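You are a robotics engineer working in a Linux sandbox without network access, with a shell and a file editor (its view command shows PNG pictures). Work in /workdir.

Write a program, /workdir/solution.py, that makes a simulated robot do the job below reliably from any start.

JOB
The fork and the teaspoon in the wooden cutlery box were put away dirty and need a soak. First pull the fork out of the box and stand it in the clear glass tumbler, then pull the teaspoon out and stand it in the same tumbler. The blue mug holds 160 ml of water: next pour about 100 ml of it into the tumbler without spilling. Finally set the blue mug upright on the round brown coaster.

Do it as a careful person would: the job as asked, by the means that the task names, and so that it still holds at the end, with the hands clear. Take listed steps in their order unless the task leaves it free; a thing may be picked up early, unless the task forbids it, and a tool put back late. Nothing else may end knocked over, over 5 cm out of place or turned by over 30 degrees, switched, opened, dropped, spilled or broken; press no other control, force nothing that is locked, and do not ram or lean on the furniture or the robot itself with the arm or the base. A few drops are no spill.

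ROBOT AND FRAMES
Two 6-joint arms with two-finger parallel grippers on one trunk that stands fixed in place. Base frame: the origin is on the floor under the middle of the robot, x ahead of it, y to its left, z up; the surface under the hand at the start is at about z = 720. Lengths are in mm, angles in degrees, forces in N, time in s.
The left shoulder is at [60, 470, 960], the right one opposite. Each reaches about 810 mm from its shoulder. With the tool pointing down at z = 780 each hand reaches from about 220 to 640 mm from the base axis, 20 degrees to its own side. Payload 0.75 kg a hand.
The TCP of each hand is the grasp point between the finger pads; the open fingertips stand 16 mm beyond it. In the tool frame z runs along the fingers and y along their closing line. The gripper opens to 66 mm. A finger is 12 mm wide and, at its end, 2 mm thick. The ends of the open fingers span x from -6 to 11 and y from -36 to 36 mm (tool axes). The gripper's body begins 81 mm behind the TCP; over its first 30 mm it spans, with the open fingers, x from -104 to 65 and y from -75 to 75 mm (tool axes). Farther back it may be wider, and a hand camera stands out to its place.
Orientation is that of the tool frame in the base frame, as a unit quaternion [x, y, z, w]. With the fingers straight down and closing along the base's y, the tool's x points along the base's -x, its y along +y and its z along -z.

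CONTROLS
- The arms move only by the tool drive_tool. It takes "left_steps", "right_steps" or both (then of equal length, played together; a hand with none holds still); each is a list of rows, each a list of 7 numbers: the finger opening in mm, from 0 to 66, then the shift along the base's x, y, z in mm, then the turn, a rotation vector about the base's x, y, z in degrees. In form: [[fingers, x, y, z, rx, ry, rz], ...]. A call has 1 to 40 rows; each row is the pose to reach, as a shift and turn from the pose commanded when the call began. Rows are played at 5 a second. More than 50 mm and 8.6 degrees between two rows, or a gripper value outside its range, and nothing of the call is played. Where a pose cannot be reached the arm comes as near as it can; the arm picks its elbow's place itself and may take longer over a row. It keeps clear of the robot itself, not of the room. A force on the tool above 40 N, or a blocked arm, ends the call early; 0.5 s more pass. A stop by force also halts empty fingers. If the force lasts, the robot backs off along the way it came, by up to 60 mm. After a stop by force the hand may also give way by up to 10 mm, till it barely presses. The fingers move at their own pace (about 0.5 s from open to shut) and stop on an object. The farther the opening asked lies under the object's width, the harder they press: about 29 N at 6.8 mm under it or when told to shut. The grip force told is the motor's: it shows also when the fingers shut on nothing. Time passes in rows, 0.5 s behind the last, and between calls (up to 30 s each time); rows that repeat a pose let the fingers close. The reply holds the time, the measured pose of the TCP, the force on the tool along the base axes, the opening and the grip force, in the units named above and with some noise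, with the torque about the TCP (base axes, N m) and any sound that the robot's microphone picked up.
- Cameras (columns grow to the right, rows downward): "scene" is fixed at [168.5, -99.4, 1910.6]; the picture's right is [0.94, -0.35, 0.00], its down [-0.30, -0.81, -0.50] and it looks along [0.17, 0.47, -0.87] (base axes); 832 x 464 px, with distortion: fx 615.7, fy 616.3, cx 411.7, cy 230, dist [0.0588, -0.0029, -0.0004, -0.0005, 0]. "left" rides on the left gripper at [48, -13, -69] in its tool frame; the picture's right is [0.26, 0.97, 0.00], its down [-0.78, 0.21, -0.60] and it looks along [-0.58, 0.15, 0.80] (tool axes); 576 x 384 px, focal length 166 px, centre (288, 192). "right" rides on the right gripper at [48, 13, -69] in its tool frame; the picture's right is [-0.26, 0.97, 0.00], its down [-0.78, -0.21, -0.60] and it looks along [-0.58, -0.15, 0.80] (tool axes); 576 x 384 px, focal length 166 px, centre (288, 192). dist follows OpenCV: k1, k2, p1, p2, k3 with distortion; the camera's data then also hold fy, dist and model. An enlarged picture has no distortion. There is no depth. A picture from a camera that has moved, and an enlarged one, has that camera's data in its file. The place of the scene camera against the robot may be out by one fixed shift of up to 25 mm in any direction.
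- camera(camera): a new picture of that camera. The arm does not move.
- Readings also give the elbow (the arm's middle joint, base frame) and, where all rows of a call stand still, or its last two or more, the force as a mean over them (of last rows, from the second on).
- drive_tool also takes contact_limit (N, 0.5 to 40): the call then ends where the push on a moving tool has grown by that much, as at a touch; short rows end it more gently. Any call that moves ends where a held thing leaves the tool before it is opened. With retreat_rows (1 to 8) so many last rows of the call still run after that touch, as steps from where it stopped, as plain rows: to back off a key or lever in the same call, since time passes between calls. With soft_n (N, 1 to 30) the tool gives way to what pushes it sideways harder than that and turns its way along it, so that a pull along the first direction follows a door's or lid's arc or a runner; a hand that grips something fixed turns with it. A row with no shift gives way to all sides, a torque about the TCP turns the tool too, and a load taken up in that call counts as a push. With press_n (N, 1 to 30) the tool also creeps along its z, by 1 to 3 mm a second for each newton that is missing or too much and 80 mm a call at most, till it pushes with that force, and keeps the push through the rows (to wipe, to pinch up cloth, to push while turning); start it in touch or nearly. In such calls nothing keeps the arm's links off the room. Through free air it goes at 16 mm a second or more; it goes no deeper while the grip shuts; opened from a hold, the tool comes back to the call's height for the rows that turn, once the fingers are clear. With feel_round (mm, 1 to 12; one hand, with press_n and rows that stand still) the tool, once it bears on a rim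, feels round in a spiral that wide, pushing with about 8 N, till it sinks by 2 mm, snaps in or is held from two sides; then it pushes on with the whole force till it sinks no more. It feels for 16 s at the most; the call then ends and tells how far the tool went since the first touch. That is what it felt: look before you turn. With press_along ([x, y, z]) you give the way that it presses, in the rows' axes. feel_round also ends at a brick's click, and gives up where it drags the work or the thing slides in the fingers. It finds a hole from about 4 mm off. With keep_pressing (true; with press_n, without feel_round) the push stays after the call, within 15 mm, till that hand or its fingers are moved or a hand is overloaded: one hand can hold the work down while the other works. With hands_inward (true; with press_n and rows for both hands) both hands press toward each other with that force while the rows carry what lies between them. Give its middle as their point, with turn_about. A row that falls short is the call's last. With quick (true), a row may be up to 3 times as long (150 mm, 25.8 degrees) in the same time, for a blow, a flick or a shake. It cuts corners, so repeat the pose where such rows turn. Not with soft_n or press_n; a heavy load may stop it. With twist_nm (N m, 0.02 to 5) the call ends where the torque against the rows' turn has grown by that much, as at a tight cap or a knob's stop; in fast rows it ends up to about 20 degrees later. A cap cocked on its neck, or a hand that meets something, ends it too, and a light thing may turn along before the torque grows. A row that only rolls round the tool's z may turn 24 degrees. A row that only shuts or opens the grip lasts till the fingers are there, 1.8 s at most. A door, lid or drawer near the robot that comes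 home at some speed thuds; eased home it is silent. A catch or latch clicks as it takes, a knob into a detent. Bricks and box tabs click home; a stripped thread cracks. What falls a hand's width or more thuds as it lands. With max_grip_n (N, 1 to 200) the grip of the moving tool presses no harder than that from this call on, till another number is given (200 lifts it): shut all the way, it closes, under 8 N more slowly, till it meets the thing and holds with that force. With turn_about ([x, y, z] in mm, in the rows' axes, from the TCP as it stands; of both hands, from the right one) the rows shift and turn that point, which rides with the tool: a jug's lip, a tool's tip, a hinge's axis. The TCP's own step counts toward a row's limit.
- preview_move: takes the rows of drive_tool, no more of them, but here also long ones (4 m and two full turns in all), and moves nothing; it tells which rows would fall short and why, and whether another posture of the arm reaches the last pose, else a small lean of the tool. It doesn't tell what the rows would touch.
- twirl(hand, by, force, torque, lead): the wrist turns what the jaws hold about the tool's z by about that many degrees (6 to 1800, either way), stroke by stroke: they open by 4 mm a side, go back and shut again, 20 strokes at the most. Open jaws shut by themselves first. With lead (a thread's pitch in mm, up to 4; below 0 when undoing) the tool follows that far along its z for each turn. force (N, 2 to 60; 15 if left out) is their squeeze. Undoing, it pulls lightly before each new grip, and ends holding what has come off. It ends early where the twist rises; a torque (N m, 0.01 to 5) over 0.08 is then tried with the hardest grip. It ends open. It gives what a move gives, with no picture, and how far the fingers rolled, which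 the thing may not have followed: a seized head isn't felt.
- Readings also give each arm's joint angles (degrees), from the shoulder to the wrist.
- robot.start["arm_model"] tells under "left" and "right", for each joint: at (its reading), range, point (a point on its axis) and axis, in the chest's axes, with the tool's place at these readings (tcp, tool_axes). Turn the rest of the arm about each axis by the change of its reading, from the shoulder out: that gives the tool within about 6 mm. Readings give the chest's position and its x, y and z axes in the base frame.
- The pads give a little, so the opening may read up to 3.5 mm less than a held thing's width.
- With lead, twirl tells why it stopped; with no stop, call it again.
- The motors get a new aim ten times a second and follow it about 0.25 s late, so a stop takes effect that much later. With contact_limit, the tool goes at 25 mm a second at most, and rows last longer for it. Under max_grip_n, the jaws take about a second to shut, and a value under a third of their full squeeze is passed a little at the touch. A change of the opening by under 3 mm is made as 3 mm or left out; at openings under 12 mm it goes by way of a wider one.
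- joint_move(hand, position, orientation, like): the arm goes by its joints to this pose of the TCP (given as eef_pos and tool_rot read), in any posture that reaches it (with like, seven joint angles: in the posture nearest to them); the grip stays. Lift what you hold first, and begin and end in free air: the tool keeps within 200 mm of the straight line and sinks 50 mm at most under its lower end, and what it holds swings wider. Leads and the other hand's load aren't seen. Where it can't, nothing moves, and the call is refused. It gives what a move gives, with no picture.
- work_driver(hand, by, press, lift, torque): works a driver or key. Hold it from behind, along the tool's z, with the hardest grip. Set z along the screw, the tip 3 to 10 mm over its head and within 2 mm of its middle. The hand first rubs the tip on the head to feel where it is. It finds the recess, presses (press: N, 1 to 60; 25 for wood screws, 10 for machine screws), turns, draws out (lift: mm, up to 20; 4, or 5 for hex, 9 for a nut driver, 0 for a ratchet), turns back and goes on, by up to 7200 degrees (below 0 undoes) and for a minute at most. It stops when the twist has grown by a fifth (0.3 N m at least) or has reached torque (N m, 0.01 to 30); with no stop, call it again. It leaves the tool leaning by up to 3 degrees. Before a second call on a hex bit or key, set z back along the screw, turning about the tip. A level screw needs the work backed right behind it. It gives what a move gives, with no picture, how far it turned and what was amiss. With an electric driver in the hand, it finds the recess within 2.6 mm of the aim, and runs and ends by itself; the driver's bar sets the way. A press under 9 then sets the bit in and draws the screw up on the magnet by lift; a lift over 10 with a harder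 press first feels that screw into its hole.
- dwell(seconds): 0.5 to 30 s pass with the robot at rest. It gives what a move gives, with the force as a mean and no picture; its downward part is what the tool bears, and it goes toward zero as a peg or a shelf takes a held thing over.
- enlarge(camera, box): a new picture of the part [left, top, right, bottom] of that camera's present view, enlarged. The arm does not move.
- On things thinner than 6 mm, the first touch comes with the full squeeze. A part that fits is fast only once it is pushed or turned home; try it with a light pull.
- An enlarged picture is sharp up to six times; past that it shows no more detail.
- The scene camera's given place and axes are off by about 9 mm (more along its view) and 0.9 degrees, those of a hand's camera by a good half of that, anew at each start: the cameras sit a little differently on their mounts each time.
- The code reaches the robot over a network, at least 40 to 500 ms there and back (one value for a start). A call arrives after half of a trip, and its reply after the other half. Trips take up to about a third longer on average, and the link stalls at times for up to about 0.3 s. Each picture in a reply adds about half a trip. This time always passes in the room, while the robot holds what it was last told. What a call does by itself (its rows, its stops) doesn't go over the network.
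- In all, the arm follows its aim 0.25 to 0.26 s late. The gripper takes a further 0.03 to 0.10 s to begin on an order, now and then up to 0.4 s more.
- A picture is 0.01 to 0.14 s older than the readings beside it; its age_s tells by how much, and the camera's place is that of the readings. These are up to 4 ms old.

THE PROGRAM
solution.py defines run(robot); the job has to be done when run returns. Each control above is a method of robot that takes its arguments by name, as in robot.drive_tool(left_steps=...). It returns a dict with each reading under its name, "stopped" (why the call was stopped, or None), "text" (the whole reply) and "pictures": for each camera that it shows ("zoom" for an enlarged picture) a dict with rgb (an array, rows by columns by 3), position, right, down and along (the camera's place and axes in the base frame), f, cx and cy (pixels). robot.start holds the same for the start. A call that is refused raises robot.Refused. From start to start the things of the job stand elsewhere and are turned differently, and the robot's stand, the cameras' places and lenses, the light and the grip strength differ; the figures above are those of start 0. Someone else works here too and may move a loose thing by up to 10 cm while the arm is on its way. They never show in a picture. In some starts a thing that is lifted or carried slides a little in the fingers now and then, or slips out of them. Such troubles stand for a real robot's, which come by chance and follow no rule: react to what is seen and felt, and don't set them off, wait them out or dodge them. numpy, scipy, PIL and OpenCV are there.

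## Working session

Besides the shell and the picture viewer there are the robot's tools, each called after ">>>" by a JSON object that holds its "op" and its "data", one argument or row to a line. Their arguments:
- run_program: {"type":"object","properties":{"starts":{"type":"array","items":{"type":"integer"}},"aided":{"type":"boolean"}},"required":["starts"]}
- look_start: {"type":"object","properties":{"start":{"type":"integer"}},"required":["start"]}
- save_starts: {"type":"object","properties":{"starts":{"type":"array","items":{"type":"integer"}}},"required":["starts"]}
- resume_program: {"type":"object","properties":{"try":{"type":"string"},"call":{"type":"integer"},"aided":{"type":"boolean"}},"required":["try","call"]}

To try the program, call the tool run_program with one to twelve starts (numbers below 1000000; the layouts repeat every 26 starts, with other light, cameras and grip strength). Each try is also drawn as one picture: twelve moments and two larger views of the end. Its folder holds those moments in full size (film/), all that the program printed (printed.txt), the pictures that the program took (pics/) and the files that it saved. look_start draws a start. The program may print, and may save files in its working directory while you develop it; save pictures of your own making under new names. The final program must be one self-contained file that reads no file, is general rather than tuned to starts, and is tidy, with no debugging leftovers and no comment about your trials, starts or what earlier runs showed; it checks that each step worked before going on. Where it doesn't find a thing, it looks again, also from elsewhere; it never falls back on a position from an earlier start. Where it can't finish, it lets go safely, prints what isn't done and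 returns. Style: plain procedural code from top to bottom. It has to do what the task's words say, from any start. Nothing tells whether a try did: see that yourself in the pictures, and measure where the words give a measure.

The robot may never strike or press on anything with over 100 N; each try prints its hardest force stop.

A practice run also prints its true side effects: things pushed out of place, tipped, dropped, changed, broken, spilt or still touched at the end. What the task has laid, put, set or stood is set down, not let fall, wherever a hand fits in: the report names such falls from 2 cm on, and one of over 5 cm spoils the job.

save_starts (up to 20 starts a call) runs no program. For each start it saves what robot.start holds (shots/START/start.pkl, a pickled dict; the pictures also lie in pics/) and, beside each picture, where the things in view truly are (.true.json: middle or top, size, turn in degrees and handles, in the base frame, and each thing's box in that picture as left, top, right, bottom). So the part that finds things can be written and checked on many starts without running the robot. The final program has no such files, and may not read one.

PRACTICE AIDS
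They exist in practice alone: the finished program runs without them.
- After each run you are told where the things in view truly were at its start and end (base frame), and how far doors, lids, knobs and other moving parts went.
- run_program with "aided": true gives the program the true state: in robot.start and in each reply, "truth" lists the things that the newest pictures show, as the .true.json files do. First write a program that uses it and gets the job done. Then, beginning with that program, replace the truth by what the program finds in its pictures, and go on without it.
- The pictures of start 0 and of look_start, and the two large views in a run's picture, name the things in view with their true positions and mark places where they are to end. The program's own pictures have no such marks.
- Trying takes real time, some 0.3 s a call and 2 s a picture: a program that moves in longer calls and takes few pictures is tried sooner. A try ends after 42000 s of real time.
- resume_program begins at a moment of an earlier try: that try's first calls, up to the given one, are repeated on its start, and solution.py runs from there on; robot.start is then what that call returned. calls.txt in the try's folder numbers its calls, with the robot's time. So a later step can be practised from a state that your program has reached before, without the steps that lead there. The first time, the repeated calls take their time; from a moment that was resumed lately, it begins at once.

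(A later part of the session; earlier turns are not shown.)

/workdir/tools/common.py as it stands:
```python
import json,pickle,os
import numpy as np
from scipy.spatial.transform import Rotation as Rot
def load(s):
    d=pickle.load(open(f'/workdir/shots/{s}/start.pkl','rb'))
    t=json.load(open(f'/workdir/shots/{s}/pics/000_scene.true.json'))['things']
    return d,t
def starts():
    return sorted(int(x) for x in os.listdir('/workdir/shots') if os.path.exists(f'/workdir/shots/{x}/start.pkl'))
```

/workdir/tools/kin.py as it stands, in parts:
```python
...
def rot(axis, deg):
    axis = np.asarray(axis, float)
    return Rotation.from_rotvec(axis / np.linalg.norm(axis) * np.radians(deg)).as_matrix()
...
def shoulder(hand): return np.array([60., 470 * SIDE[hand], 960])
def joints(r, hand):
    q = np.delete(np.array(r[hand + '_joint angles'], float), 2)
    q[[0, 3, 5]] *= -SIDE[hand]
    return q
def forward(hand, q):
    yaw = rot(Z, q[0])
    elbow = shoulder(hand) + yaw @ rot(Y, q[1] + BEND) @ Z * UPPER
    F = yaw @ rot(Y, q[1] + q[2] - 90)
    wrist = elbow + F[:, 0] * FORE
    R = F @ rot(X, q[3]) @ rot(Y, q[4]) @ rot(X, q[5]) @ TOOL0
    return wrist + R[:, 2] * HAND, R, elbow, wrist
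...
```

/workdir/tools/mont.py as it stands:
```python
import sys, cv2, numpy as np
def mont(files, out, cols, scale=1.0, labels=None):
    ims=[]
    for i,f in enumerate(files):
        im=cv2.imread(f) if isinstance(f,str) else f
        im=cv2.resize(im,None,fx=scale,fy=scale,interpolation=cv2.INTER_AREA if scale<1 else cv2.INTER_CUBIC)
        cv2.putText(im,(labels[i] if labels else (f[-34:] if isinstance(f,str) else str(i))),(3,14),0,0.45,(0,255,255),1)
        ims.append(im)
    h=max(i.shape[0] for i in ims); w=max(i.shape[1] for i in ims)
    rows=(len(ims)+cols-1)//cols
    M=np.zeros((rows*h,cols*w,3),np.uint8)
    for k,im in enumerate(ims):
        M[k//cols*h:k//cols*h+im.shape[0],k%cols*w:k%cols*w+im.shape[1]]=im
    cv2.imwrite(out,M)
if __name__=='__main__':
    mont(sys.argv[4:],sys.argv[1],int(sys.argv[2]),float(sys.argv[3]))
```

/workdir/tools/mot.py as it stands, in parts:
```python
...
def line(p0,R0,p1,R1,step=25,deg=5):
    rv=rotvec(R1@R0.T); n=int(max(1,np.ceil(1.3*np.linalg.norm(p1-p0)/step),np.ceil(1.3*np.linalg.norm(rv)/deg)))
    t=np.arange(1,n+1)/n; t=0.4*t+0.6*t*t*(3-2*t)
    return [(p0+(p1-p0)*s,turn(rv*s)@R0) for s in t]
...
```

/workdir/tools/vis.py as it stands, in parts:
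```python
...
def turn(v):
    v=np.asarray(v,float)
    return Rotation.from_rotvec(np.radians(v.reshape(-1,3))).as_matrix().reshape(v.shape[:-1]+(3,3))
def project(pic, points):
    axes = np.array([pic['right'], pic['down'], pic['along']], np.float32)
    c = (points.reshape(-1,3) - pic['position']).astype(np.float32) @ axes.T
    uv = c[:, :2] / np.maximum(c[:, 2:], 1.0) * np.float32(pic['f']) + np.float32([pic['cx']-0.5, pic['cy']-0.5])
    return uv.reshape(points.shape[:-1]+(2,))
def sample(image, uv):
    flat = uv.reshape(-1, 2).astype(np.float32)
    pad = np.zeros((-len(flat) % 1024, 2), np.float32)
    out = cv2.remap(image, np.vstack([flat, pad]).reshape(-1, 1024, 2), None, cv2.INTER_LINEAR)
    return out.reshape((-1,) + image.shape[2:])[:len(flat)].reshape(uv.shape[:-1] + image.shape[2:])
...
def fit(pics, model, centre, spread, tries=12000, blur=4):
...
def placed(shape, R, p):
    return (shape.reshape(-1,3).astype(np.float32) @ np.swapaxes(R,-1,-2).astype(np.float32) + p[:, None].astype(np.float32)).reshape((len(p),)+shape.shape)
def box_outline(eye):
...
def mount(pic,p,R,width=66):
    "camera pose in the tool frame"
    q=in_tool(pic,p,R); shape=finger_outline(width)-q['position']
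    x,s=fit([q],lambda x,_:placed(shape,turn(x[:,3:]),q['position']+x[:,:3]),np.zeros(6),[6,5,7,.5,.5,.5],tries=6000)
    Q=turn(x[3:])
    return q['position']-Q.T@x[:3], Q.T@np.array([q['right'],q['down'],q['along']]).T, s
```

View /workdir/v/a.png

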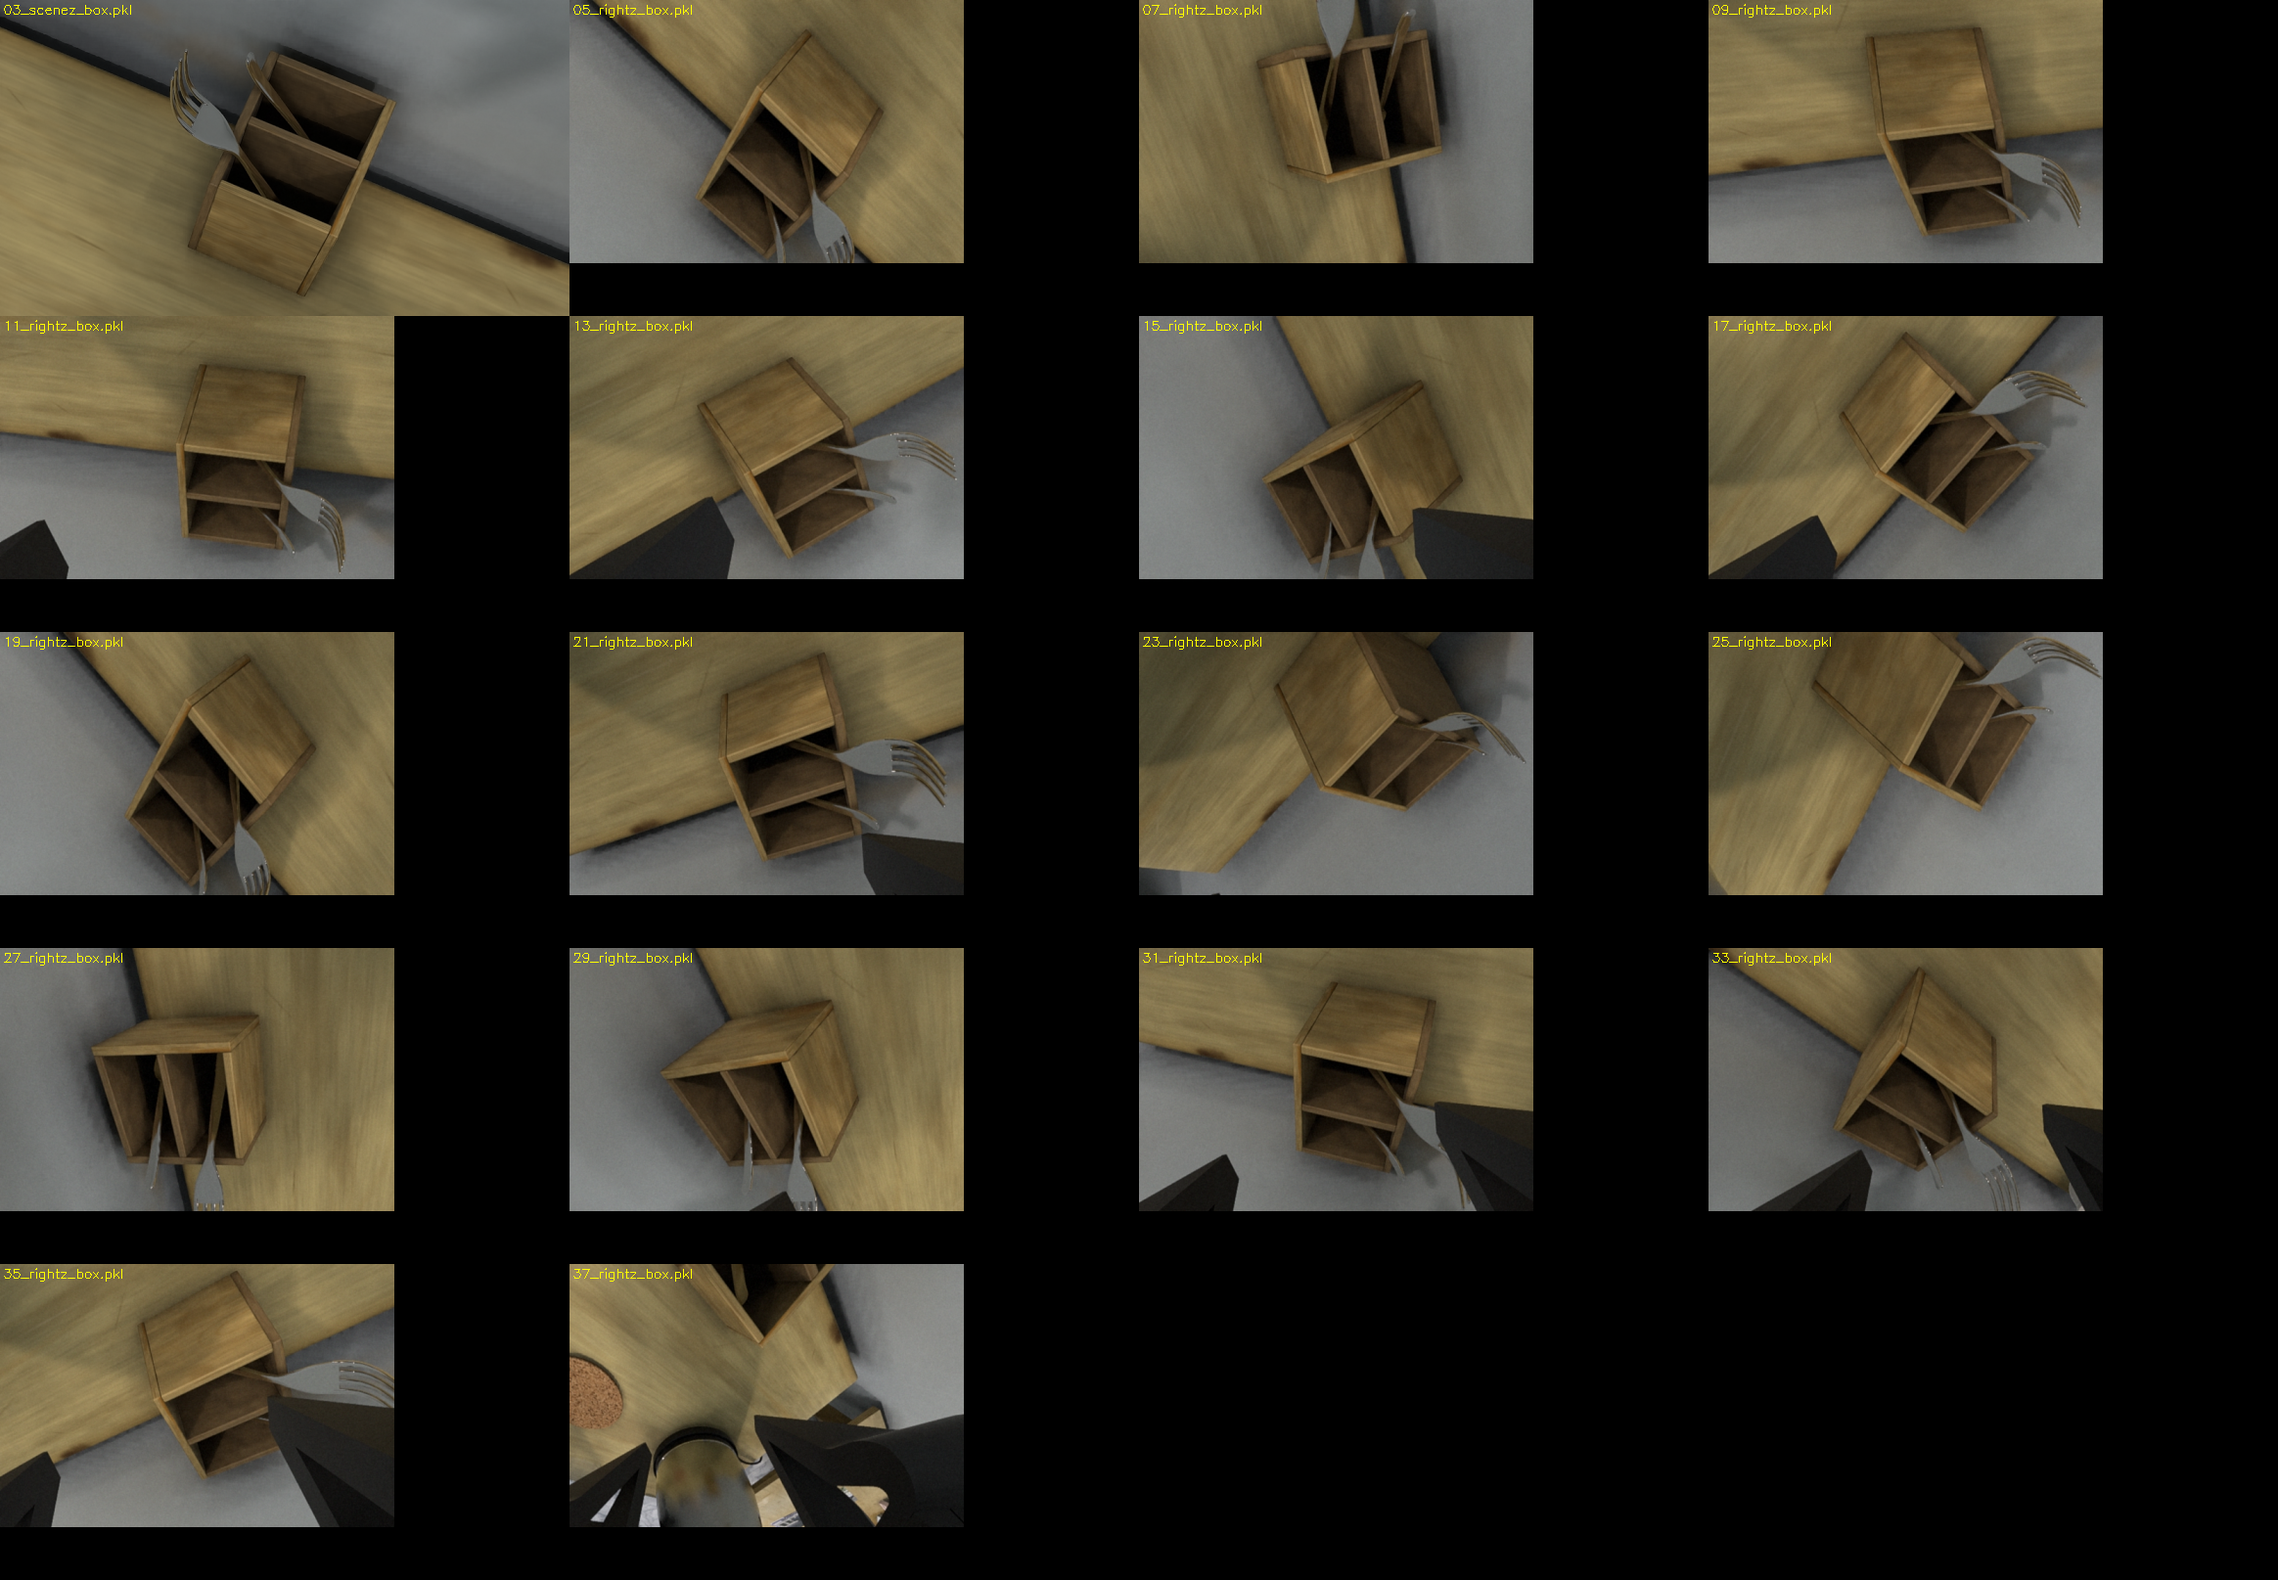

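View /workdir/start0/pics/000_scene.png

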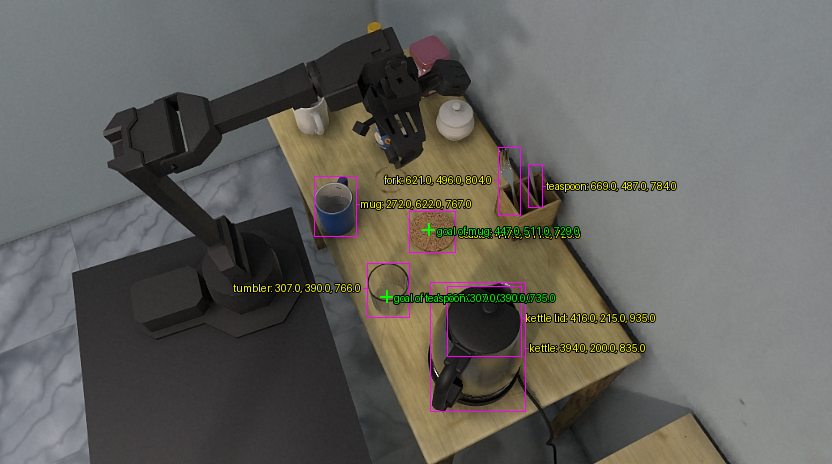

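```bash
cd /workdir; cat runs/011_start3/printed.txt | head; tail -5 runs/011_start3/calls.txt; cat > tools/errfit.py <<'E'
import sys,pickle,glob
sys.path.insert(0,'/workdir/tools')
from vis import *
import kin
from scipy.spatial.transform import Rotation
np.set_printoptions(precision=1,suppress=True,linewidth=200)
TR={0:(646,475,-85),3:(645,-169,-91),7:(634,-215,-86),14:(608,-183,-88),20:(612,-202,-92)}
out={}
for s in map(int,sys.argv[1:]):
    h='left' if s==0 else 'right'
    L=lambda f:pickle.load(open(f,'rb'))
    pose=lambda r:(np.array(r[h+'_eef_pos']),Rotation.from_quat(r[h+'_tool_rot']).as_matrix())
    fs=sorted(glob.glob(f'runs/011_start{s}/*_{h}_*.pkl'))
    ms=[]
    for f in fs[:8]:
        pic=L(f); c,A,sc=mount(pic,*pose(pic['readings'])); ms.append((sc,c,A))
    print([ (round(float(m[0]),2),m[1]) for m in ms])
    best=np.median([m[1] for m in ms],0); sc,c,A=min(ms,key=lambda m:np.linalg.norm(m[1]-best))
    b=np.array([*TR[s][:2],720.]); R0=kin.rot(Z,TR[s][2]+90)
    rows=[]
    for f in sorted(glob.glob(f'runs/011_start{s}/*_{h}z_box.pkl')):
        pic=L(f); p,R=pose(pic['readings'])
        wide=L(glob.glob(f'runs/011_start{s}/%02d_*.pkl'%(int(f.split('/')[-1][:2])-1))[0])
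        # zoom axes relative to the wide camera
        W=np.array([wide['right'],wide['down'],wide['along']]).T
        Zm=np.array([pic['right'],pic['down'],pic['along']]).T
        ax=A@W.T@Zm
        q=dict(pic); q['position']=c; q['right'],q['down'],q['along']=ax.T
        shape=box_outline(R0.T@(p+R@c-b))
        Rb=R.T@R0; pb=R.T@(b-p)
        def model(x,_):
            Q=turn(x[:,3:]); return placed(shape,Q@Rb,Q@pb+x[:,:3])
        x,sc=fit([q],model,np.zeros(6),[8,8,8,2,2,3],tries=20000,blur=5)
        Q=turn(x[3:]); # true: box in tool = Q(Rb,pb)+t
        Rt=R0@(Q@Rb).T; pt=b-Rt@(Q@pb+x[:3])
        qj=kin.joints(pic['readings'],h)
        print(f[-18:],round(float(sc),2),'dp',pt-p,'dr',np.degrees(Rotation.from_matrix(Rt@R.T).as_rotvec()),'q',qj)
        rows.append(dict(f=f,sc=sc,p=p,R=R,pt=pt,Rt=Rt,q=qj,cam=(c,ax),b=b,R0=R0,h=h))
    pickle.dump(rows,open(f'v/err{s}.pkl','wb'))
E
(python3 tools/errfit.py 0 3 7 > v/e1.txt &  python3 tools/errfit.py 14 20 > v/e2.txt; wait); cat v/e1.txt v/e2.txt
```

```text
69 103.7 s enlarge
70 110.8 s drive_tool
71 111.9 s dwell
72 111.9 s camera
73 112.0 s enlarge
[(0.89, array([ 51.8,  -7.5, -71.2])), (0.88, array([ 52. ,  -7.7, -70.7])), (0.9, array([ 52. ,  -7.4, -70.8])), (0.86, array([ 52. ,  -7.4, -70.9])), (0.85, array([ 51.8,  -8. , -70.5])), (0.87, array([ 51.8,  -7.9, -70.8])), (0.85, array([ 51.9,  -7.8, -71. ])), (0.91, array([ 51.9,  -7.3, -70.9]))]
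0/05_leftz_box.pkl 0.68 dp [-8.8  4.1 -5.9] dr [ 0.1  1.5 -0.5] q [ 60.5 -10.5 114.2 -54.5  86.6 134.6]
0/07_leftz_box.pkl 0.67 dp [-8.   2.1 -2. ] dr [ 1.3  0.2 -0.1] q [ 24.5   5.2  95.6 -45.2  65.9  38.9]
0/09_leftz_box.pkl 0.62 dp [-7.3 -0.7  2.3] dr [ 1.6 -0.9 -0.1] q [  8.6  -3.9 102.5 -17.6  45.2 -31.8]
0/11_leftz_box.pkl 0.58 dp [-6.2 -1.4  4.2] dr [ 1.2 -1.7 -0.5] q [-6.  -5.2 98.1 15.7 51.6 68.6]
0/13_leftz_box.pkl 0.66 dp [-8.3  6.2 -4.5] dr [ 0.4  1.1 -0.2] q [ 57.  -11.6 112.8 -33.1  77.2 158. ]
0/15_leftz_box.pkl 0.66 dp [-9.2  4.6 -1.5] dr [ 1.4 -0.5 -0.1] q [ 14.9 -11.2 107.  -27.7  69.9  73.1]
0/17_leftz_box.pkl 0.65 dp [-8.4  6.5 -0.3] dr [ 1.6 -0.7  0.2] q [ 17.8 -21.2 106.6 -10.6  75.7   0.7]
0/19_leftz_box.pkl 0.59 dp [-8.2  3.1  0.7] dr [ 1.1 -0.9 -0.6] q [  2.2 -23.8 123.8 -16.5  36.9 -58.2]
0/21_leftz_box.pkl 0.68 dp [-5.6  1.   2.1] dr [ 1.9 -0.9  0.1] q [  6.9  11.2  83.7 -12.5  68.7 -18.1]
0/23_leftz_box.pkl 0.63 dp [-3.7  4.6  3.6] dr [ 1.4 -1.3  0.4] q [ -2.7  30.2  46.7   2.8 102.4 -30. ]
0/25_leftz_box.pkl 0.61 dp [-5.9  1.2  4.3] dr [ 1.3 -2.  -0.7] q [ -3.4  -6.9 104.9  21.3  57.8  14.6]
0/27_leftz_box.pkl 0.65 dp [-5.4  6.1 -0. ] dr [ 0.9 -0.6  0.1] q [ 22.1   9.6  78.7 -14.5  74.4  80.9]
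0/29_leftz_box.pkl 0.61 dp [-7.2 -1.7 -3.8] dr [ 0.7  0.8 -1.1] q [ 26.   25.4 101.9 -71.7  57.8  96. ]
0/31_leftz_box.pkl 0.63 dp [-3.2 -1.7  4.1] dr [ 1.7 -1.7 -0.8] q [-1.3 15.6 95.7 11.1 49.   3.4]
0/33_leftz_box.pkl 0.43 dp [-1.8  3.6  3. ] dr [ 0.9 -1.2 -0.9] q [  -3.3   22.4   84.3   10.7   68.7 -128.8]
0/35_leftz_box.pkl 0.61 dp [-6.6 -0.4 -0.6] dr [ 1.1 -0.4 -0.8] q [ 10.5  18.8 100.2 -44.3  41.9  72.5]
0/37_leftz_box.pkl 0.62 dp [-4.2  1.   2.2] dr [ 1.4 -1.3 -0.8] q [  6.7   7.9 104.   -2.3  44.3   8.2]
0/39_leftz_box.pkl 0.6 dp [-6.3 -2.3  2.1] dr [ 0.7 -1.4 -1.4] q [  0.1  -0.4 120.7  -7.   17.1  63.8]
[(0.87, array([ 51.5,  12.7, -76.3])), (0.88, array([ 51.5,  12.8, -76. ])), (0.87, array([ 51.6,  12.3, -76.1])), (0.91, array([ 51.5,  12.5, -75.9])), (0.9, array([ 51.5,  12.7, -75.9])), (0.88, array([ 51.5,  12.3, -76.3])), (0.85, array([ 51.5,  12.5, -75.8])), (0.89, array([ 51.5,  12.5, -76. ]))]
/05_rightz_box.pkl 0.67 dp [ -1.5 -12.6  -4.2] dr [-0.5  2.2 -3.2] q [ 46.7  25.9  61.9 -34.6  72.2   1.3]
/07_rightz_box.pkl 0.59 dp [-2.2 -8.9 -4.7] dr [-0.7  3.3 -2.3] q [ 38.9  13.6  74.3 -19.7  58.6 124.2]
/09_rightz_box.pkl 0.64 dp [  1.1 -11.   -6.9] dr [-1.2  2.9 -2.8] q [ 47.9   8.9  86.3 -22.4  47.7  41. ]
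/11_rightz_box.pkl 0.65 dp [-3.2 -9.8 -2.9] dr [-1.9  2.4 -2.4] q [ 57.8  16.7  63.7 -20.8  92.1  36.7]
/13_rightz_box.pkl 0.69 dp [-4.8 -8.8 -4.8] dr [ 0.1  3.5 -0.4] q [ 33.9  -7.9 103.5  12.6  49.6  27.5]
/15_rightz_box.pkl 0.65 dp [ -0.8 -16.1  -4.3] dr [-0.6  1.4 -3.9] q [ 52.5   5.   95.  -44.4  65.5  -4.9]
/17_rightz_box.pkl 0.66 dp [-2.1 -6.8 -5.4] dr [-1.4  3.4 -2.1] q [41.7 13.2 78.9 -7.7 57.9 71.1]
/19_rightz_box.pkl 0.66 dp [ -0.8 -11.8  -4.5] dr [-0.8  2.  -3.3] q [ 49.5  33.6  52.8 -37.5  75.1  -1.8]
/21_rightz_box.pkl 0.63 dp [-3.2 -8.8 -1.8] dr [-0.9  3.  -2.3] q [ 40.1  33.7  49.  -17.7  85.3  44.9]
/23_rightz_box.pkl 0.63 dp [  4.7 -11.4  -3.7] dr [-1.9  1.8 -4.1] q [ 72.7  28.7  64.6 -45.3  81.2 109.8]
/25_rightz_box.pkl 0.57 dp [  7.  -17.4  -4.6] dr [-0.5  0.9 -4.7] q [ 68.3  -8.3 112.3 -62.8  54.4 127. ]
/27_rightz_box.pkl 0.63 dp [ -3.8 -10.5  -0.1] dr [ 0.1  3.2 -0.8] q [ 31.   25.6  58.6  -0.9  79.3 -71.5]
/29_rightz_box.pkl 0.67 dp [-2.1 -9.6 -3. ] dr [ 0.2  3.1 -1.5] q [ 31.1  21.8  85.8   2.6  50.3 -65.6]
/31_rightz_box.pkl 0.63 dp [-1.7 -9.1 -1.5] dr [-1.2  2.5 -2.8] q [ 42.   45.9  43.4 -24.4  82.7  21.4]
/33_rightz_box.pkl 0.72 dp [ -1.1 -10.7  -3. ] dr [ 0.2  3.2 -1.7] q [ 30.7  30.1  77.2  -2.3  47.5 -25.2]
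/35_rightz_box.pkl 0.58 dp [ -0.9 -11.3  -3.5] dr [-0.6  3.  -2.5] q [ 36.7  26.4  78.1 -14.7  57.2  52.4]
/37_rightz_box.pkl 0.27 dp [-11.4  -4.9  14.6] dr [-0.8  2.6 -1.5] q [ 38.1  64.9  11.2 -13.7 109.6 160. ]
[(0.81, array([ 51.1,   8.1, -67.6])), (0.76, array([ 51.2,   8. , -67.1])), (0.87, array([ 51.1,   8.4, -66.8])), (0.91, array([ 51.1,   8.1, -66.9])), (0.89, array([ 51. ,   8.3, -66.8])), (0.88, array([ 51. ,   8.3, -66.8])), (0.92, array([ 51.1,   8.3, -66.9])), (0.88, array([ 51. ,   8.3, -66.8]))]
/05_rightz_box.pkl 0.71 dp [-1.7 -0.7 -1.8] dr [-1.6  2.2 -0.4] q [ 74.6  36.9  48.7 -54.8 108.5 127.4]
/07_rightz_box.pkl 0.71 dp [-4.3 -4.9 -0.8] dr [-1.3  1.3  0. ] q [ 43.3  17.1  75.8 -33.7  66.6   1.8]
/09_rightz_box.pkl 0.66 dp [-4.5 -2.1 -0.6] dr [-0.7  0.8  0.6] q [ 34.2   5.2  86.4 -16.7  53.  119.7]
/11_rightz_box.pkl 0.69 dp [-3.3 -5.2 -1.2] dr [-1.1  0.9  0.2] q [ 44.3   1.4  96.2 -22.4  43.8  38.3]
/13_rightz_box.pkl 0.68 dp [-5.8 -0.8 -0.5] dr [-1.2  1.7  0.6] q [ 55.4   8.1  76.2 -20.8  88.   36. ]
/15_rightz_box.pkl 0.7 dp [-5.5 -0.3 -0.5] dr [-0.2  0.4  1.2] q [ 27.2 -13.3 109.5  17.5  50.4  18.6]
/17_rightz_box.pkl 0.7 dp [-3.7 -2.  -3. ] dr [-2.   1.1 -1. ] q [ 49.4  -2.1 103.5 -44.9  63.   -5.6]
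/19_rightz_box.pkl 0.69 dp [-4.3 -3.3  0.7] dr [-0.4  1.7  0.9] q [ 37.1  30.4  53.4 -19.7  87.8   8.6]
/21_rightz_box.pkl 0.7 dp [-4.9 -1.5 -0.5] dr [-0.6  0.7  1. ] q [37.1  5.6 89.9 -3.7 53.7 64.4]
/23_rightz_box.pkl 0.73 dp [-3.4 -4.  -1. ] dr [-1.5  1.2 -0.5] q [ 46.8  23.3  70.  -38.6  68.3   0.7]
/25_rightz_box.pkl 0.71 dp [-4.5 -2.3  0.2] dr [-0.4  1.5  0.8] q [ 36.5  23.2  65.9 -16.9  77.9  43.8]
/27_rightz_box.pkl 0.75 dp [-0.6 -2.6 -2.2] dr [-1.9  1.4 -0.3] q [ 71.1  19.5  79.6 -46.   76.4 113.1]
/29_rightz_box.pkl 0.51 dp [-1.7 -5.6 -0.5] dr [-1.4  1.4 -0.8] q [ 46.5  24.1  94.2 -55.4  60.8 121.6]
/31_rightz_box.pkl 0.47 dp [-2.6 -4.4 -0.2] dr [-0.9  1.5 -0.3] q [ 43.3  28.8  84.4 -44.   64.2 140.3]
/33_rightz_box.pkl 0.59 dp [-0.4 -2.9 -0.6] dr [-0.9  2.7 -0.5] q [ 48.3  55.8  39.5 -49.   93.7  98.7]
/35_rightz_box.pkl 0.7 dp [-2.7 -3.9  2.6] dr [0.5 0.2 1.5] q [ 19.7  23.2  81.   20.1  57.3 -48.8]
/37_rightz_box.pkl 0.66 dp [ 1.3 -8.8 -0.3] dr [-1.7  0.1 -1.4] q [ 43.4  16.6 105.8 -70.3  34.9  30.9]
/39_rightz_box.pkl 0.64 dp [-0.6 -4.9 -0.3] dr [-1.   1.8 -0.8] q [ 47.9  45.3  63.8 -57.8  77.2 160.1]
[(0.81, array([ 44.7,  13.2, -69.9])), (0.89, array([ 44.5,  13.6, -69.4])), (0.89, array([ 44.8,  13.2, -69.4])), (0.9, array([ 44.7,  13.4, -69.3])), (0.89, array([ 44.7,  13.5, -69.3])), (0.9, array([ 44.8,  13.4, -69.4])), (0.9, array([ 44.6,  13.4, -69.4])), (0.87, array([ 44.6,  13.6, -69.4]))]
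/05_rightz_box.pkl 0.65 dp [-7.6  4.6  2.3] dr [-0.5 -0.5  2. ] q [ 48.5  18.5  73.3 -35.5  70.3   5.3]
/07_rightz_box.pkl 0.68 dp [-7.7  1.7  4.6] dr [ 0.6 -1.6  2.4] q [ 40.    5.9  85.2 -20.6  55.5 126. ]
/09_rightz_box.pkl 0.58 dp [-8.6  1.7  4.2] dr [ 0.3 -0.9  2. ] q [ 49.5   3.4  93.2 -25.3  46.9  44. ]
/11_rightz_box.pkl 0.69 dp [-8.   6.3  0.8] dr [ 0.3 -0.3  2.1] q [ 58.7  12.2  70.5 -21.   90.1  38.8]
/13_rightz_box.pkl 0.68 dp [-6.2  0.9  3.3] dr [ 0.2 -2.2  1.1] q [ 33.5 -12.5 108.6  13.6  48.8  26.2]
/15_rightz_box.pkl 0.66 dp [-8.8  1.9 -0.6] dr [-0.4 -0.2  2.4] q [ 54.4   0.8  99.9 -45.3  67.1  -2.4]
/17_rightz_box.pkl 0.69 dp [-5.5  2.9  2.2] dr [ 0.5 -0.7  2.2] q [ 41.6  30.8  52.4 -20.4  89.6  13. ]
/19_rightz_box.pkl 0.74 dp [-7.4  3.4  3.9] dr [ 0.5 -1.4  2. ] q [42.8  6.9 87.6 -8.3 55.  71.8]
/21_rightz_box.pkl 0.73 dp [-11.1   5.4  -0.3] dr [ 0.2 -0.3  2.3] q [ 74.7 -12.7 106.1 -31.7  66.3  93. ]
/23_rightz_box.pkl 0.65 dp [-7.7  2.9  1.9] dr [-0.1 -0.4  2.2] q [ 51.2  25.5  66.9 -39.8  72.6   4.2]
/25_rightz_box.pkl 0.71 dp [-5.8  2.1  2.9] dr [ 0.8 -0.8  2.4] q [ 40.9  23.8  65.5 -17.2  78.9  47.2]
/27_rightz_box.pkl 0.75 dp [-7.4  6.4 -1.4] dr [-0.4  0.7  2.5] q [ 73.2  25.   71.5 -45.5  79.6 112.5]
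/29_rightz_box.pkl 0.58 dp [-6.4  3.9 -1.9] dr [-0.2  1.   2.2] q [ 51.4  25.1  92.5 -54.3  64.9 124.1]
/31_rightz_box.pkl 0.56 dp [-5.9  4.  -0.8] dr [0.5 0.4 2.4] q [ 48.   29.5  83.8 -42.8  67.4 143. ]
/33_rightz_box.pkl 0.59 dp [-1.8  4.3 -1.3] dr [0.  1.1 2.4] q [ 52.4  58.4  34.9 -48.7  98.5  99.4]
/35_rightz_box.pkl 0.65 dp [-2.4 -1.7  3.4] dr [ 0.3 -2.2  1. ] q [ 24.7  21.5  83.1  18.2  56.  -42.9]
/37_rightz_box.pkl 0.62 dp [-9.3  2.4 -1.5] dr [-0.6  0.3  1.9] q [ 49.3  17.7 104.7 -69.8  39.9  34.4]
/39_rightz_box.pkl 0.67 dp [-4.1  4.2 -1.2] dr [-0.   1.1  2.4] q [ 52.2  47.2  59.8 -57.1  81.9 160.8]
[(0.77, array([ 52.1,  20.4, -76.8])), (0.82, array([ 52.2,  20.2, -76.3])), (0.91, array([ 52. ,  20.7, -76. ])), (0.9, array([ 52.1,  20.2, -76.2])), (0.9, array([ 52. ,  20.5, -76. ])), (0.89, array([ 52.1,  20.6, -76.1])), (0.91, array([ 52.1,  20.5, -76.1])), (0.87, array([ 51.9,  20.5, -76.5]))]
/05_rightz_box.pkl 0.62 dp [-1.3 -3.2 -2.9] dr [-3.2  1.9 -0.6] q [ 75.5  41.2  41.1 -55.7 111.3 124.6]
/07_rightz_box.pkl 0.71 dp [-3.1 -6.1 -1.7] dr [-2.3  0.9  0.4] q [ 46.1  16.3  76.6 -34.4  67.7   4.2]
/09_rightz_box.pkl 0.65 dp [-3.1 -6.2 -1.9] dr [-2.   1.4  1. ] q [ 37.5   4.3  87.2 -19.1  54.2 123.7]
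/11_rightz_box.pkl 0.68 dp [-2.1 -7.7 -3.3] dr [-2.2  0.4  0.3] q [ 47.    1.2  96.3 -23.4  44.8  41.1]
/13_rightz_box.pkl 0.66 dp [-4.7 -6.2 -1.9] dr [-2.   1.   1.2] q [ 57.1   9.4  74.  -20.9  89.1  37.8]
/15_rightz_box.pkl 0.72 dp [-4.2 -7.  -2.1] dr [-0.7  0.4  1.9] q [ 30.4 -13.9 109.9  15.1  49.6  23.3]
/17_rightz_box.pkl 0.68 dp [ -3.2 -11.4  -3. ] dr [-2.1  0.6  0.2] q [ 52.1  -1.7 102.9 -45.   65.1  -3.9]
/19_rightz_box.pkl 0.7 dp [-4.2 -5.2 -0.2] dr [-1.3  1.4  1.4] q [ 39.9  28.3  56.7 -20.9  87.1  12. ]
/21_rightz_box.pkl 0.73 dp [-3.7 -5.7 -2.4] dr [-1.8  0.8  1.3] q [40.5  5.1 90.1 -5.9 54.5 68.9]
/23_rightz_box.pkl 0.7 dp [-2.1 -9.1 -5.5] dr [-3.1  0.1  0.4] q [ 74.  -16.1 109.2 -31.7  65.8  92. ]
/25_rightz_box.pkl 0.74 dp [-2.8 -7.6 -1.5] dr [-2.   1.   0.4] q [ 49.3  22.9  70.8 -39.3  70.3   3.2]
/27_rightz_box.pkl 0.69 dp [-3.5 -5.5 -0.4] dr [-1.5  1.5  1.3] q [ 39.1  22.2  67.8 -17.4  77.9  46.3]
/29_rightz_box.pkl 0.64 dp [-1.2 -4.2  0.2] dr [-2.   2.1  0.5] q [ 43.   37.6  58.2 -27.8  84.4 110.5]
/31_rightz_box.pkl 0.69 dp [-2.7 -5.2 -0.6] dr [-0.9  0.8  1.6] q [ 33.2  27.   73.2  -1.6  62.8 -25.4]
/33_rightz_box.pkl 0.67 dp [  2.5 -12.3  -2.6] dr [-1.8 -0.4  0. ] q [ 37.3  17.6 105.1 -52.2  18.7 -21.4]
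/35_rightz_box.pkl 0.63 dp [  4.3 -10.2  -2.2] dr [-2.4 -0.3 -0.9] q [ 43.2  11.9 109.8 -58.5  26.1  33.9]
/37_rightz_box.pkl 0.67 dp [-0.4 -4.5  0.5] dr [-2.   2.4  0.2] q [ 44.7  48.4  45.4 -31.9  87.8 103.8]
/39_rightz_box.pkl 0.63 dp [-2.  -6.3  1.3] dr [0.1 1.2 2.2] q [ 34.6  41.6  53.7  -0.7  82.3 -69.5]
```

```bash
cd /workdir; cat > tools/errfit2.py <<'E'
import sys,pickle,glob
sys.path.insert(0,'/workdir/tools')
from vis import *
import kin
from scipy.optimize import least_squares
np.set_printoptions(precision=2,suppress=True,linewidth=200)
D={s:[r for r in pickle.load(open(f'v/err{s}.pkl','rb')) if r['sc']>0.5] for s in (0,3,7,14,20)}
corners=np.array([(x,y,z) for x in(-50,50) for y in(-42,42) for z in (0,95)],float)
def axes(h,q):
    yaw=kin.rot(Z,q[0]); p,R,e,w=kin.forward(h,q)
    F=yaw@kin.rot(Y,q[1]+q[2]-90); F4=F@kin.rot(X,q[3])
    A=np.array([Z,yaw@Y,yaw@Y,F@X,F4@Y,R[:,2]]); P=np.array([kin.shoulder(h),kin.shoulder(h),e,w,w,w])
    return A,P,p,R,e,w
def grav(h,q):
    A,P,p,R,e,w=axes(h,q)
    ms=[((kin.shoulder(h)+e)/2,0.8,1),((e+w)/2,0.9,2),(w+R[:,2]*70,0.8,5)]
    t=np.zeros(6)
    for c,m,last in ms:
        for j in range(last+1): t[j]+=np.cross((c-P[j])/1000,[0,0,-9.8*m])@A[j]
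    return t
for s in D:
    for r in D[s]:
        r['A'],r['P']=axes(r['h'],r['q'])[:2]; r['g']=grav(r['h'],r['q'])
        r['W']=corners@r['R0'].T+r['b']
        c,ax=r['cam']; v=((r['W']-r['pt'])@r['Rt']-c)@ax; r['uv']=v[:,:2]/v[:,2:]; r['dist']=v[:,2].mean()
def pred(r,x,g):
    dq=x[:6]+g[:6]*r['g']+g[6:12]*np.tanh(r['g']/0.05)
    w=np.radians(dq)@r['A']+np.radians([x[9],x[10],0]); dp=(np.radians(dq)[:,None]*np.cross(r['A'],r['p']-r['P'])).sum(0)+x[6:9]+np.cross(np.radians([x[9],x[10],0]),r['p']-r['P'][0])
    return r['p']+dp,turn(np.degrees(w))@r['R']
def res(r,x,g):
    p,R=pred(r,x,g); c,ax=r['cam']
    v=((r['W']-p)@R-c-x[14:17])@turn(x[11:14])@ax
    return ((v[:,:2]/v[:,2:]*(1+x[17]/100)-r['uv'])*r['dist']).ravel()
def run(sp,gs):
    sp=np.array(sp,float); gs=np.array(gs,float); n=len(sp)
    def f(z):
        g=z[-12:]*gs
        return np.concatenate([z*1.0]+[res(r,z[i*n:i*n+n]*sp,g) for i,s in enumerate(D) for r in D[s]])
    z=least_squares(f,np.zeros(5*n+12),max_nfev=5).x; g=z[-12:]*gs
    print('g',g)
    for i,s in enumerate(D):
        x=z[i*n:i*n+n]*sp
        print(s,x,'rms',np.sqrt(np.mean([res(r,x,g)**2 for r in D[s]])).round(2))
e=1e-6
run([2]*6+[e]*12,[e]*12)
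run([2]*6+[e]*5+[.5]*3+[e]*4,[e]*12)
run([2]*6+[e]*5+[.5]*3+[e]*4,[e,1,1,1,1,e]+[e,e,e,.5,.5,e])
run([2]*6+[3]*3+[.5]*2+[.5]*3+[1]*3+[1],[e,1,1,1,1,e]+[e,e,e,.5,.5,e])
E
time python3 tools/errfit2.py
```

```text
g [-0. -0.  0. -0. -0. -0.  0.  0. -0.  0.  0.  0.]
0 [-0.68 -1.18  1.15  1.93 -0.93 -1.11  0.   -0.   -0.    0.   -0.   -0.   -0.   -0.   -0.    0.   -0.    0.  ] rms 1.14
3 [-1.03 -0.48 -0.17  1.51  3.37  0.73  0.   -0.   -0.    0.   -0.    0.    0.    0.    0.   -0.    0.   -0.  ] rms 1.66
7 [-0.57  0.11 -0.2   1.18  1.17 -1.76 -0.    0.    0.    0.   -0.    0.    0.   -0.    0.   -0.   -0.   -0.  ] rms 1.62
14 [-0.01 -0.44  0.97  0.68 -1.74 -1.94 -0.   -0.   -0.   -0.   -0.    0.    0.    0.    0.   -0.    0.   -0.  ] rms 1.75
20 [-0.56 -0.43  0.05  0.72  1.8  -2.16 -0.    0.    0.   -0.   -0.    0.   -0.    0.   -0.   -0.    0.    0.  ] rms 1.57
g [-0. -0.  0. -0.  0. -0. -0. -0. -0.  0. -0.  0.]
0 [-0.74 -1.    1.1   1.96 -0.95 -0.46  0.    0.    0.   -0.   -0.   -0.05 -0.16 -0.62 -0.    0.   -0.   -0.  ] rms 0.85
3 [-0.94 -0.19 -0.44  1.42  3.43  1.31  0.    0.   -0.   -0.    0.    0.32  0.04 -0.73 -0.    0.    0.    0.  ] rms 1.42
7 [-0.54 -0.34  0.05  1.12  1.1  -1.63  0.    0.    0.    0.   -0.    0.08  0.4  -0.33  0.   -0.    0.    0.  ] rms 0.74
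14 [ 0.   -0.77  1.13  0.63 -1.82 -3.13 -0.   -0.    0.   -0.   -0.   -0.07  0.3   1.09  0.   -0.   -0.   -0.  ] rms 1.2
20 [-0.58 -0.44  0.19  0.78  1.62 -1.03  0.    0.   -0.    0.   -0.    0.37 -0.01 -1.26  0.    0.    0.    0.  ] rms 1.28
g [ 0.   -0.03 -0.21 -0.21  0.19 -0.    0.   -0.   -0.    0.07  0.01  0.  ]
0 [-0.74 -0.84  1.79  1.96 -0.88 -0.13 -0.    0.   -0.    0.   -0.   -0.01 -0.14 -0.94  0.   -0.   -0.   -0.  ] rms 0.92
3 [-0.95  0.14  0.2   1.42  3.48  1.3   0.   -0.   -0.   -0.    0.    0.32  0.03 -0.74 -0.    0.    0.    0.  ] rms 1.32
7 [-0.53  0.02  0.62  1.11  1.2  -1.73  0.   -0.   -0.    0.   -0.    0.07  0.38 -0.25  0.    0.   -0.   -0.  ] rms 0.67
14 [ 0.01 -0.41  1.7   0.62 -1.71 -3.32 -0.   -0.   -0.   -0.    0.   -0.1   0.28  1.24 -0.   -0.   -0.   -0.  ] rms 1.31
20 [-0.56 -0.09  0.77  0.74  1.72 -1.29  0.    0.    0.    0.   -0.    0.34 -0.03 -1.01  0.    0.   -0.   -0.  ] rms 1.13
g [-0.   -0.01 -0.09 -0.25  0.02  0.   -0.    0.   -0.    0.02 -0.01  0.  ]
0 [-1.17 -0.28  0.55  1.98 -0.62 -1.08 -4.63  4.7  -5.11 -0.1  -0.47 -0.02 -0.18 -0.16 -0.03  0.38 -1.35 -0.15] rms 0.41
3 [-0.58 -0.5   0.45  1.64  3.7   0.92  8.62 -0.12 -4.41 -0.27 -0.27  0.2  -0.22 -0.17  1.47  0.01 -0.77 -0.12] rms 0.51
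7 [-0.71 -0.31  0.45  1.25  1.25 -2.03  0.72  2.98 -3.41 -0.23 -0.32 -0.03  0.3   0.03  0.41 -0.42 -1.63 -0.12] rms 0.37
14 [-0.06 -0.4   0.7   0.54 -1.75 -1.82 -6.07 -1.04 -1.46 -0.41 -0.21 -0.01  0.27 -0.07  0.14 -0.27 -0.55 -0.41] rms 0.42
20 [-0.15 -0.13  0.77  1.11  1.73 -1.99  5.38 -2.35 -2.76 -0.16 -0.66  0.39 -0.27 -0.16  0.85  0.95 -0.18 -0.11] rms 0.43
real	0m17.639s
user	0m19.366s
sys	0m0.088s
```

```bash
cd /workdir
cat > tools/cutgeo.py <<'E'
import sys,pickle,glob
sys.path.insert(0,'/workdir/tools')
from vis import *
from mont import mont
np.set_printoptions(precision=1,suppress=True,linewidth=200)
def views(s):
    out=[]
    for r in pickle.load(open(f'/workdir/v/err{s}.pkl','rb')):
        if r['sc']<0.55: continue
        pic=pickle.load(open('/workdir/'+r['f'],'rb')); c,ax=r['cam']
        pic['position']=r['R0'].T@(r['pt']+r['Rt']@c-r['b']); pic['right'],pic['down'],pic['along']=(r['R0'].T@r['Rt']@ax).T
        pic['name']=r['f'][-24:-12]
        out.append(pic)
    return out
def rect(pic,o,u,v,U,V,k=5):
    a,b=np.meshgrid(np.arange(U[0],U[1],1/k),np.arange(V[1],V[0],-1/k))
    P=np.array(o)+a[...,None]*np.array(u)+b[...,None]*np.array(v)
    im=sample(pic['rgb'],project(pic,P))[:,:,::-1]; im=(255*(im/255.)**0.7).astype(np.uint8).copy()
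    for t in range(-(-U[0]//10)*10,U[1],10):
        x=int((t-U[0])*k); cv2.line(im,(x,im.shape[0]-8),(x,im.shape[0]),(0,255,255)); cv2.putText(im,str(t),(x-8,im.shape[0]-10),0,.3,(0,255,255))
    for t in range(-(-V[0]//10)*10,V[1],10):
        y=int((V[1]-t)*k); cv2.line(im,(0,y),(8,y),(0,255,255)); cv2.putText(im,str(t),(9,y+3),0,.3,(0,255,255))
    return im
if __name__=='__main__':
    for s in (7,14,20):
        for p in views(s): print(p['name'],p['position'],end=' | ')
E
python3 tools/cutgeo.py; python3 -c "
import sys; sys.path.insert(0,'tools')
from common import *
d,t=load(7)
for x in t: print(x)
"
```

```text
start7/05_ri [-328.5  253.3  356.7] | start7/07_ri [-205.5    9.   371.5] | start7/09_ri [-178.2   42.2  426.8] | start7/11_ri [-268.3   44.9  368.2] | start7/13_ri [-346.2   75.5  419.3] | start7/15_ri [-322.5  -30.4  390.4] | start7/17_ri [-288.3  -42.7  378.2] | start7/19_ri [-181.7   13.8  367.7] | start7/21_ri [-247.6   60.7  380.1] | start7/23_ri [-194.6   41.9  359.4] | start7/25_ri [-195.7   37.1  356.5] | start7/27_ri [-346.4  214.3  328.7] | start7/33_ri [-130.   136.7  206.9] | start7/35_ri [-145.6  -78.9  279.3] | start7/37_ri [-198.7  -16.5  247. ] | start7/39_ri [-98.8 122.1 216.8] | tart14/05_ri [-206.7   16.8  375.8] | tart14/07_ri [-177.5   32.1  437.7] | tart14/09_ri [-265.6   44.4  379.2] | tart14/11_ri [-331.5   72.8  420.8] | tart14/13_ri [-306.2  -40.2  398.8] | tart14/15_ri [-282.3  -47.1  377.5] | tart14/17_ri [-179.8   19.   369.8] | tart14/19_ri [-239.3   56.5  390.9] | tart14/21_ri [-444.    64.1  404.3] | tart14/23_ri [-197.5   43.   358.3] | tart14/25_ri [-190.5   34.9  358.3] | tart14/27_ri [-340.4  206.9  335. ] | tart14/29_ri [-199.5   60.7  231.1] | tart14/31_ri [-159.8   71.3  237.4] | tart14/33_ri [-137.1  137.   210.8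] | tart14/35_ri [-145.3  -73.4  286.3] | tart14/37_ri [-209.2   -8.6  242.8] | tart14/39_ri [-108.9  122.9  227.8] | tart20/05_ri [-333.   229.2  360.9] | tart20/07_ri [-212.9   -5.6  373.2] | tart20/09_ri [-170.7   24.6  441.5] | tart20/11_ri [-273.    22.9  372.8] | tart20/13_ri [-344.    46.   424.6] | tart20/15_ri [-310.3  -64.8  402.1] | tart20/17_ri [-285.1  -81.   376.5] | tart20/19_ri [-188.7    5.4  371.6] | tart20/21_ri [-246.2   42.5  392.8] | tart20/23_ri [-451.6   31.   403.4] | tart20/25_ri [-206.5   21.   357. ] | tart20/27_ri [-196.    27.5  360.7] | tart20/29_ri [-129.1   95.9  280. ] | tart20/31_ri [-156.7  -29.5  293.4] | tart20/33_ri [-142.8  -68.1  244. ] | tart20/35_ri [-213.1  -34.1  241.2] | tart20/37_ri [-116.3  122.4  243.8] | tart20/39_ri [-105.   -24.   273.4] | {'name': 'fork', 'centre': [609.0, -193.0, 804.0], 'size': [195.0, 25.0, 22.0], 'yaw': 95.0, 'tilt': 48, 'foot_top_z': [724.0, 884.0], 'handles': [[611.0, -208.0, 781.0]], 'box': [577, 141, 610, 215]}
{'name': 'tumbler', 'centre': [295.0, -243.0, 766.0], 'size': [80.0, 78.0, 92.0], 'yaw': 10.0, 'tilt': 0, 'foot_top_z': [720.0, 812.0], 'box': [434, 322, 493, 385]}
{'name': 'teaspoon', 'centre': [657.0, -203.0, 784.0], 'size': [140.0, 29.0, 14.0], 'yaw': -87.0, 'tilt': 58, 'foot_top_z': [721.0, 847.0], 'handles': [[657.0, -192.0, 800.0]], 'box': [613, 152, 630, 195]}
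{'name': 'mug', 'centre': [297.0, 37.0, 767.0], 'size': [116.0, 78.0, 95.0], 'yaw': 111.0, 'tilt': 0, 'foot_top_z': [720.0, 815.0], 'handles': [[277.0, 87.0, 775.0]], 'box': [314, 184, 383, 251]}
{'name': 'coaster', 'centre': [485.0, -207.0, 723.0], 'size': [100.0, 100.0, 6.0], 'yaw': 12.0, 'tilt': 0, 'foot_top_z': [720.0, 726.0], 'box': [505, 237, 565, 298]}
{'name': 'lid', 'centre': [441.0, 91.0, 873.0], 'size': [66.0, 65.0, 26.0], 'yaw': -76.0, 'tilt': 0, 'foot_top_z': [860.0, 886.0], 'box': [375, 81, 416, 120]}
{'name': 'kettle lid', 'centre': [398.0, -456.0, 935.0], 'handles': [[411.0, -446.0, 958.0]], 'moves': 'turns', 'axis': [0.56, -0.83, 0.0], 'pivot': [350.0, -488.0, 935.0], 'now': -0.0, 'shut_open': [0.0, 82.0], 'box': [648, 391, 722, 468]}
{'name': 'coffee jar', 'centre': [441.0, 91.0, 801.0], 'size': [80.0, 80.0, 163.0], 'yaw': -76.0, 'tilt': 0, 'foot_top_z': [720.0, 883.0], 'box': [372, 111, 423, 172]}
{'name': 'kettle', 'centre': [376.0, -470.0, 835.0], 'size': [227.0, 163.0, 197.0], 'yaw': -146.0, 'tilt': 0, 'foot_top_z': [737.0, 934.0], 'handles': [[298.0, -524.0, 854.0]], 'box': [555, 386, 706, 453]}
{'name': 'water bottle', 'centre': [460.0, 233.0, 826.0], 'size': [64.0, 64.0, 213.0], 'yaw': -86.0, 'tilt': 0, 'foot_top_z': [720.0, 933.0], 'box': [339, 40, 375, 106]}
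{'name': 'mug', 'centre': [283.0, 192.0, 767.0], 'size': [116.0, 78.0, 95.0], 'yaw': -86.0, 'tilt': 0, 'foot_top_z': [720.0, 815.0], 'handles': [[287.0, 138.0, 775.0]], 'box': [245, 106, 309, 176]}
{'name': 'sugar bowl lid', 'centre': [589.0, 63.0, 796.0], 'size': [78.0, 78.0, 36.0], 'yaw': -66.0, 'tilt': 0, 'foot_top_z': [778.0, 814.0], 'handles': [[589.0, 63.0, 810.0]], 'box': [455, 75, 503, 117]}
{'name': 'sugar bowl', 'centre': [589.0, 63.0, 752.0], 'size': [89.0, 89.0, 65.0], 'yaw': -66.0, 'tilt': 0, 'foot_top_z': [720.0, 785.0], 'box': [451, 93, 504, 132]}
{'name': 'lid', 'centre': [586.0, 223.0, 827.0], 'size': [82.0, 82.0, 18.0], 'yaw': -81.0, 'tilt': 0, 'foot_top_z': [818.0, 836.0], 'box': [395, -5, 426, 46]}
{'name': 'kettle base', 'centre': [401.0, -453.0, 730.0], 'size': [176.0, 176.0, 21.0], 'yaw': -86.0, 'tilt': 0, 'foot_top_z': [720.0, 741.0], 'box': [548, 395, 562, 461]}
{'name': 'tea tin', 'centre': [586.0, 223.0, 776.0], 'size': [74.0, 74.0, 113.0], 'yaw': -81.0, 'tilt': 0, 'foot_top_z': [720.0, 833.0], 'box': [404, 42, 444, 80]}
```

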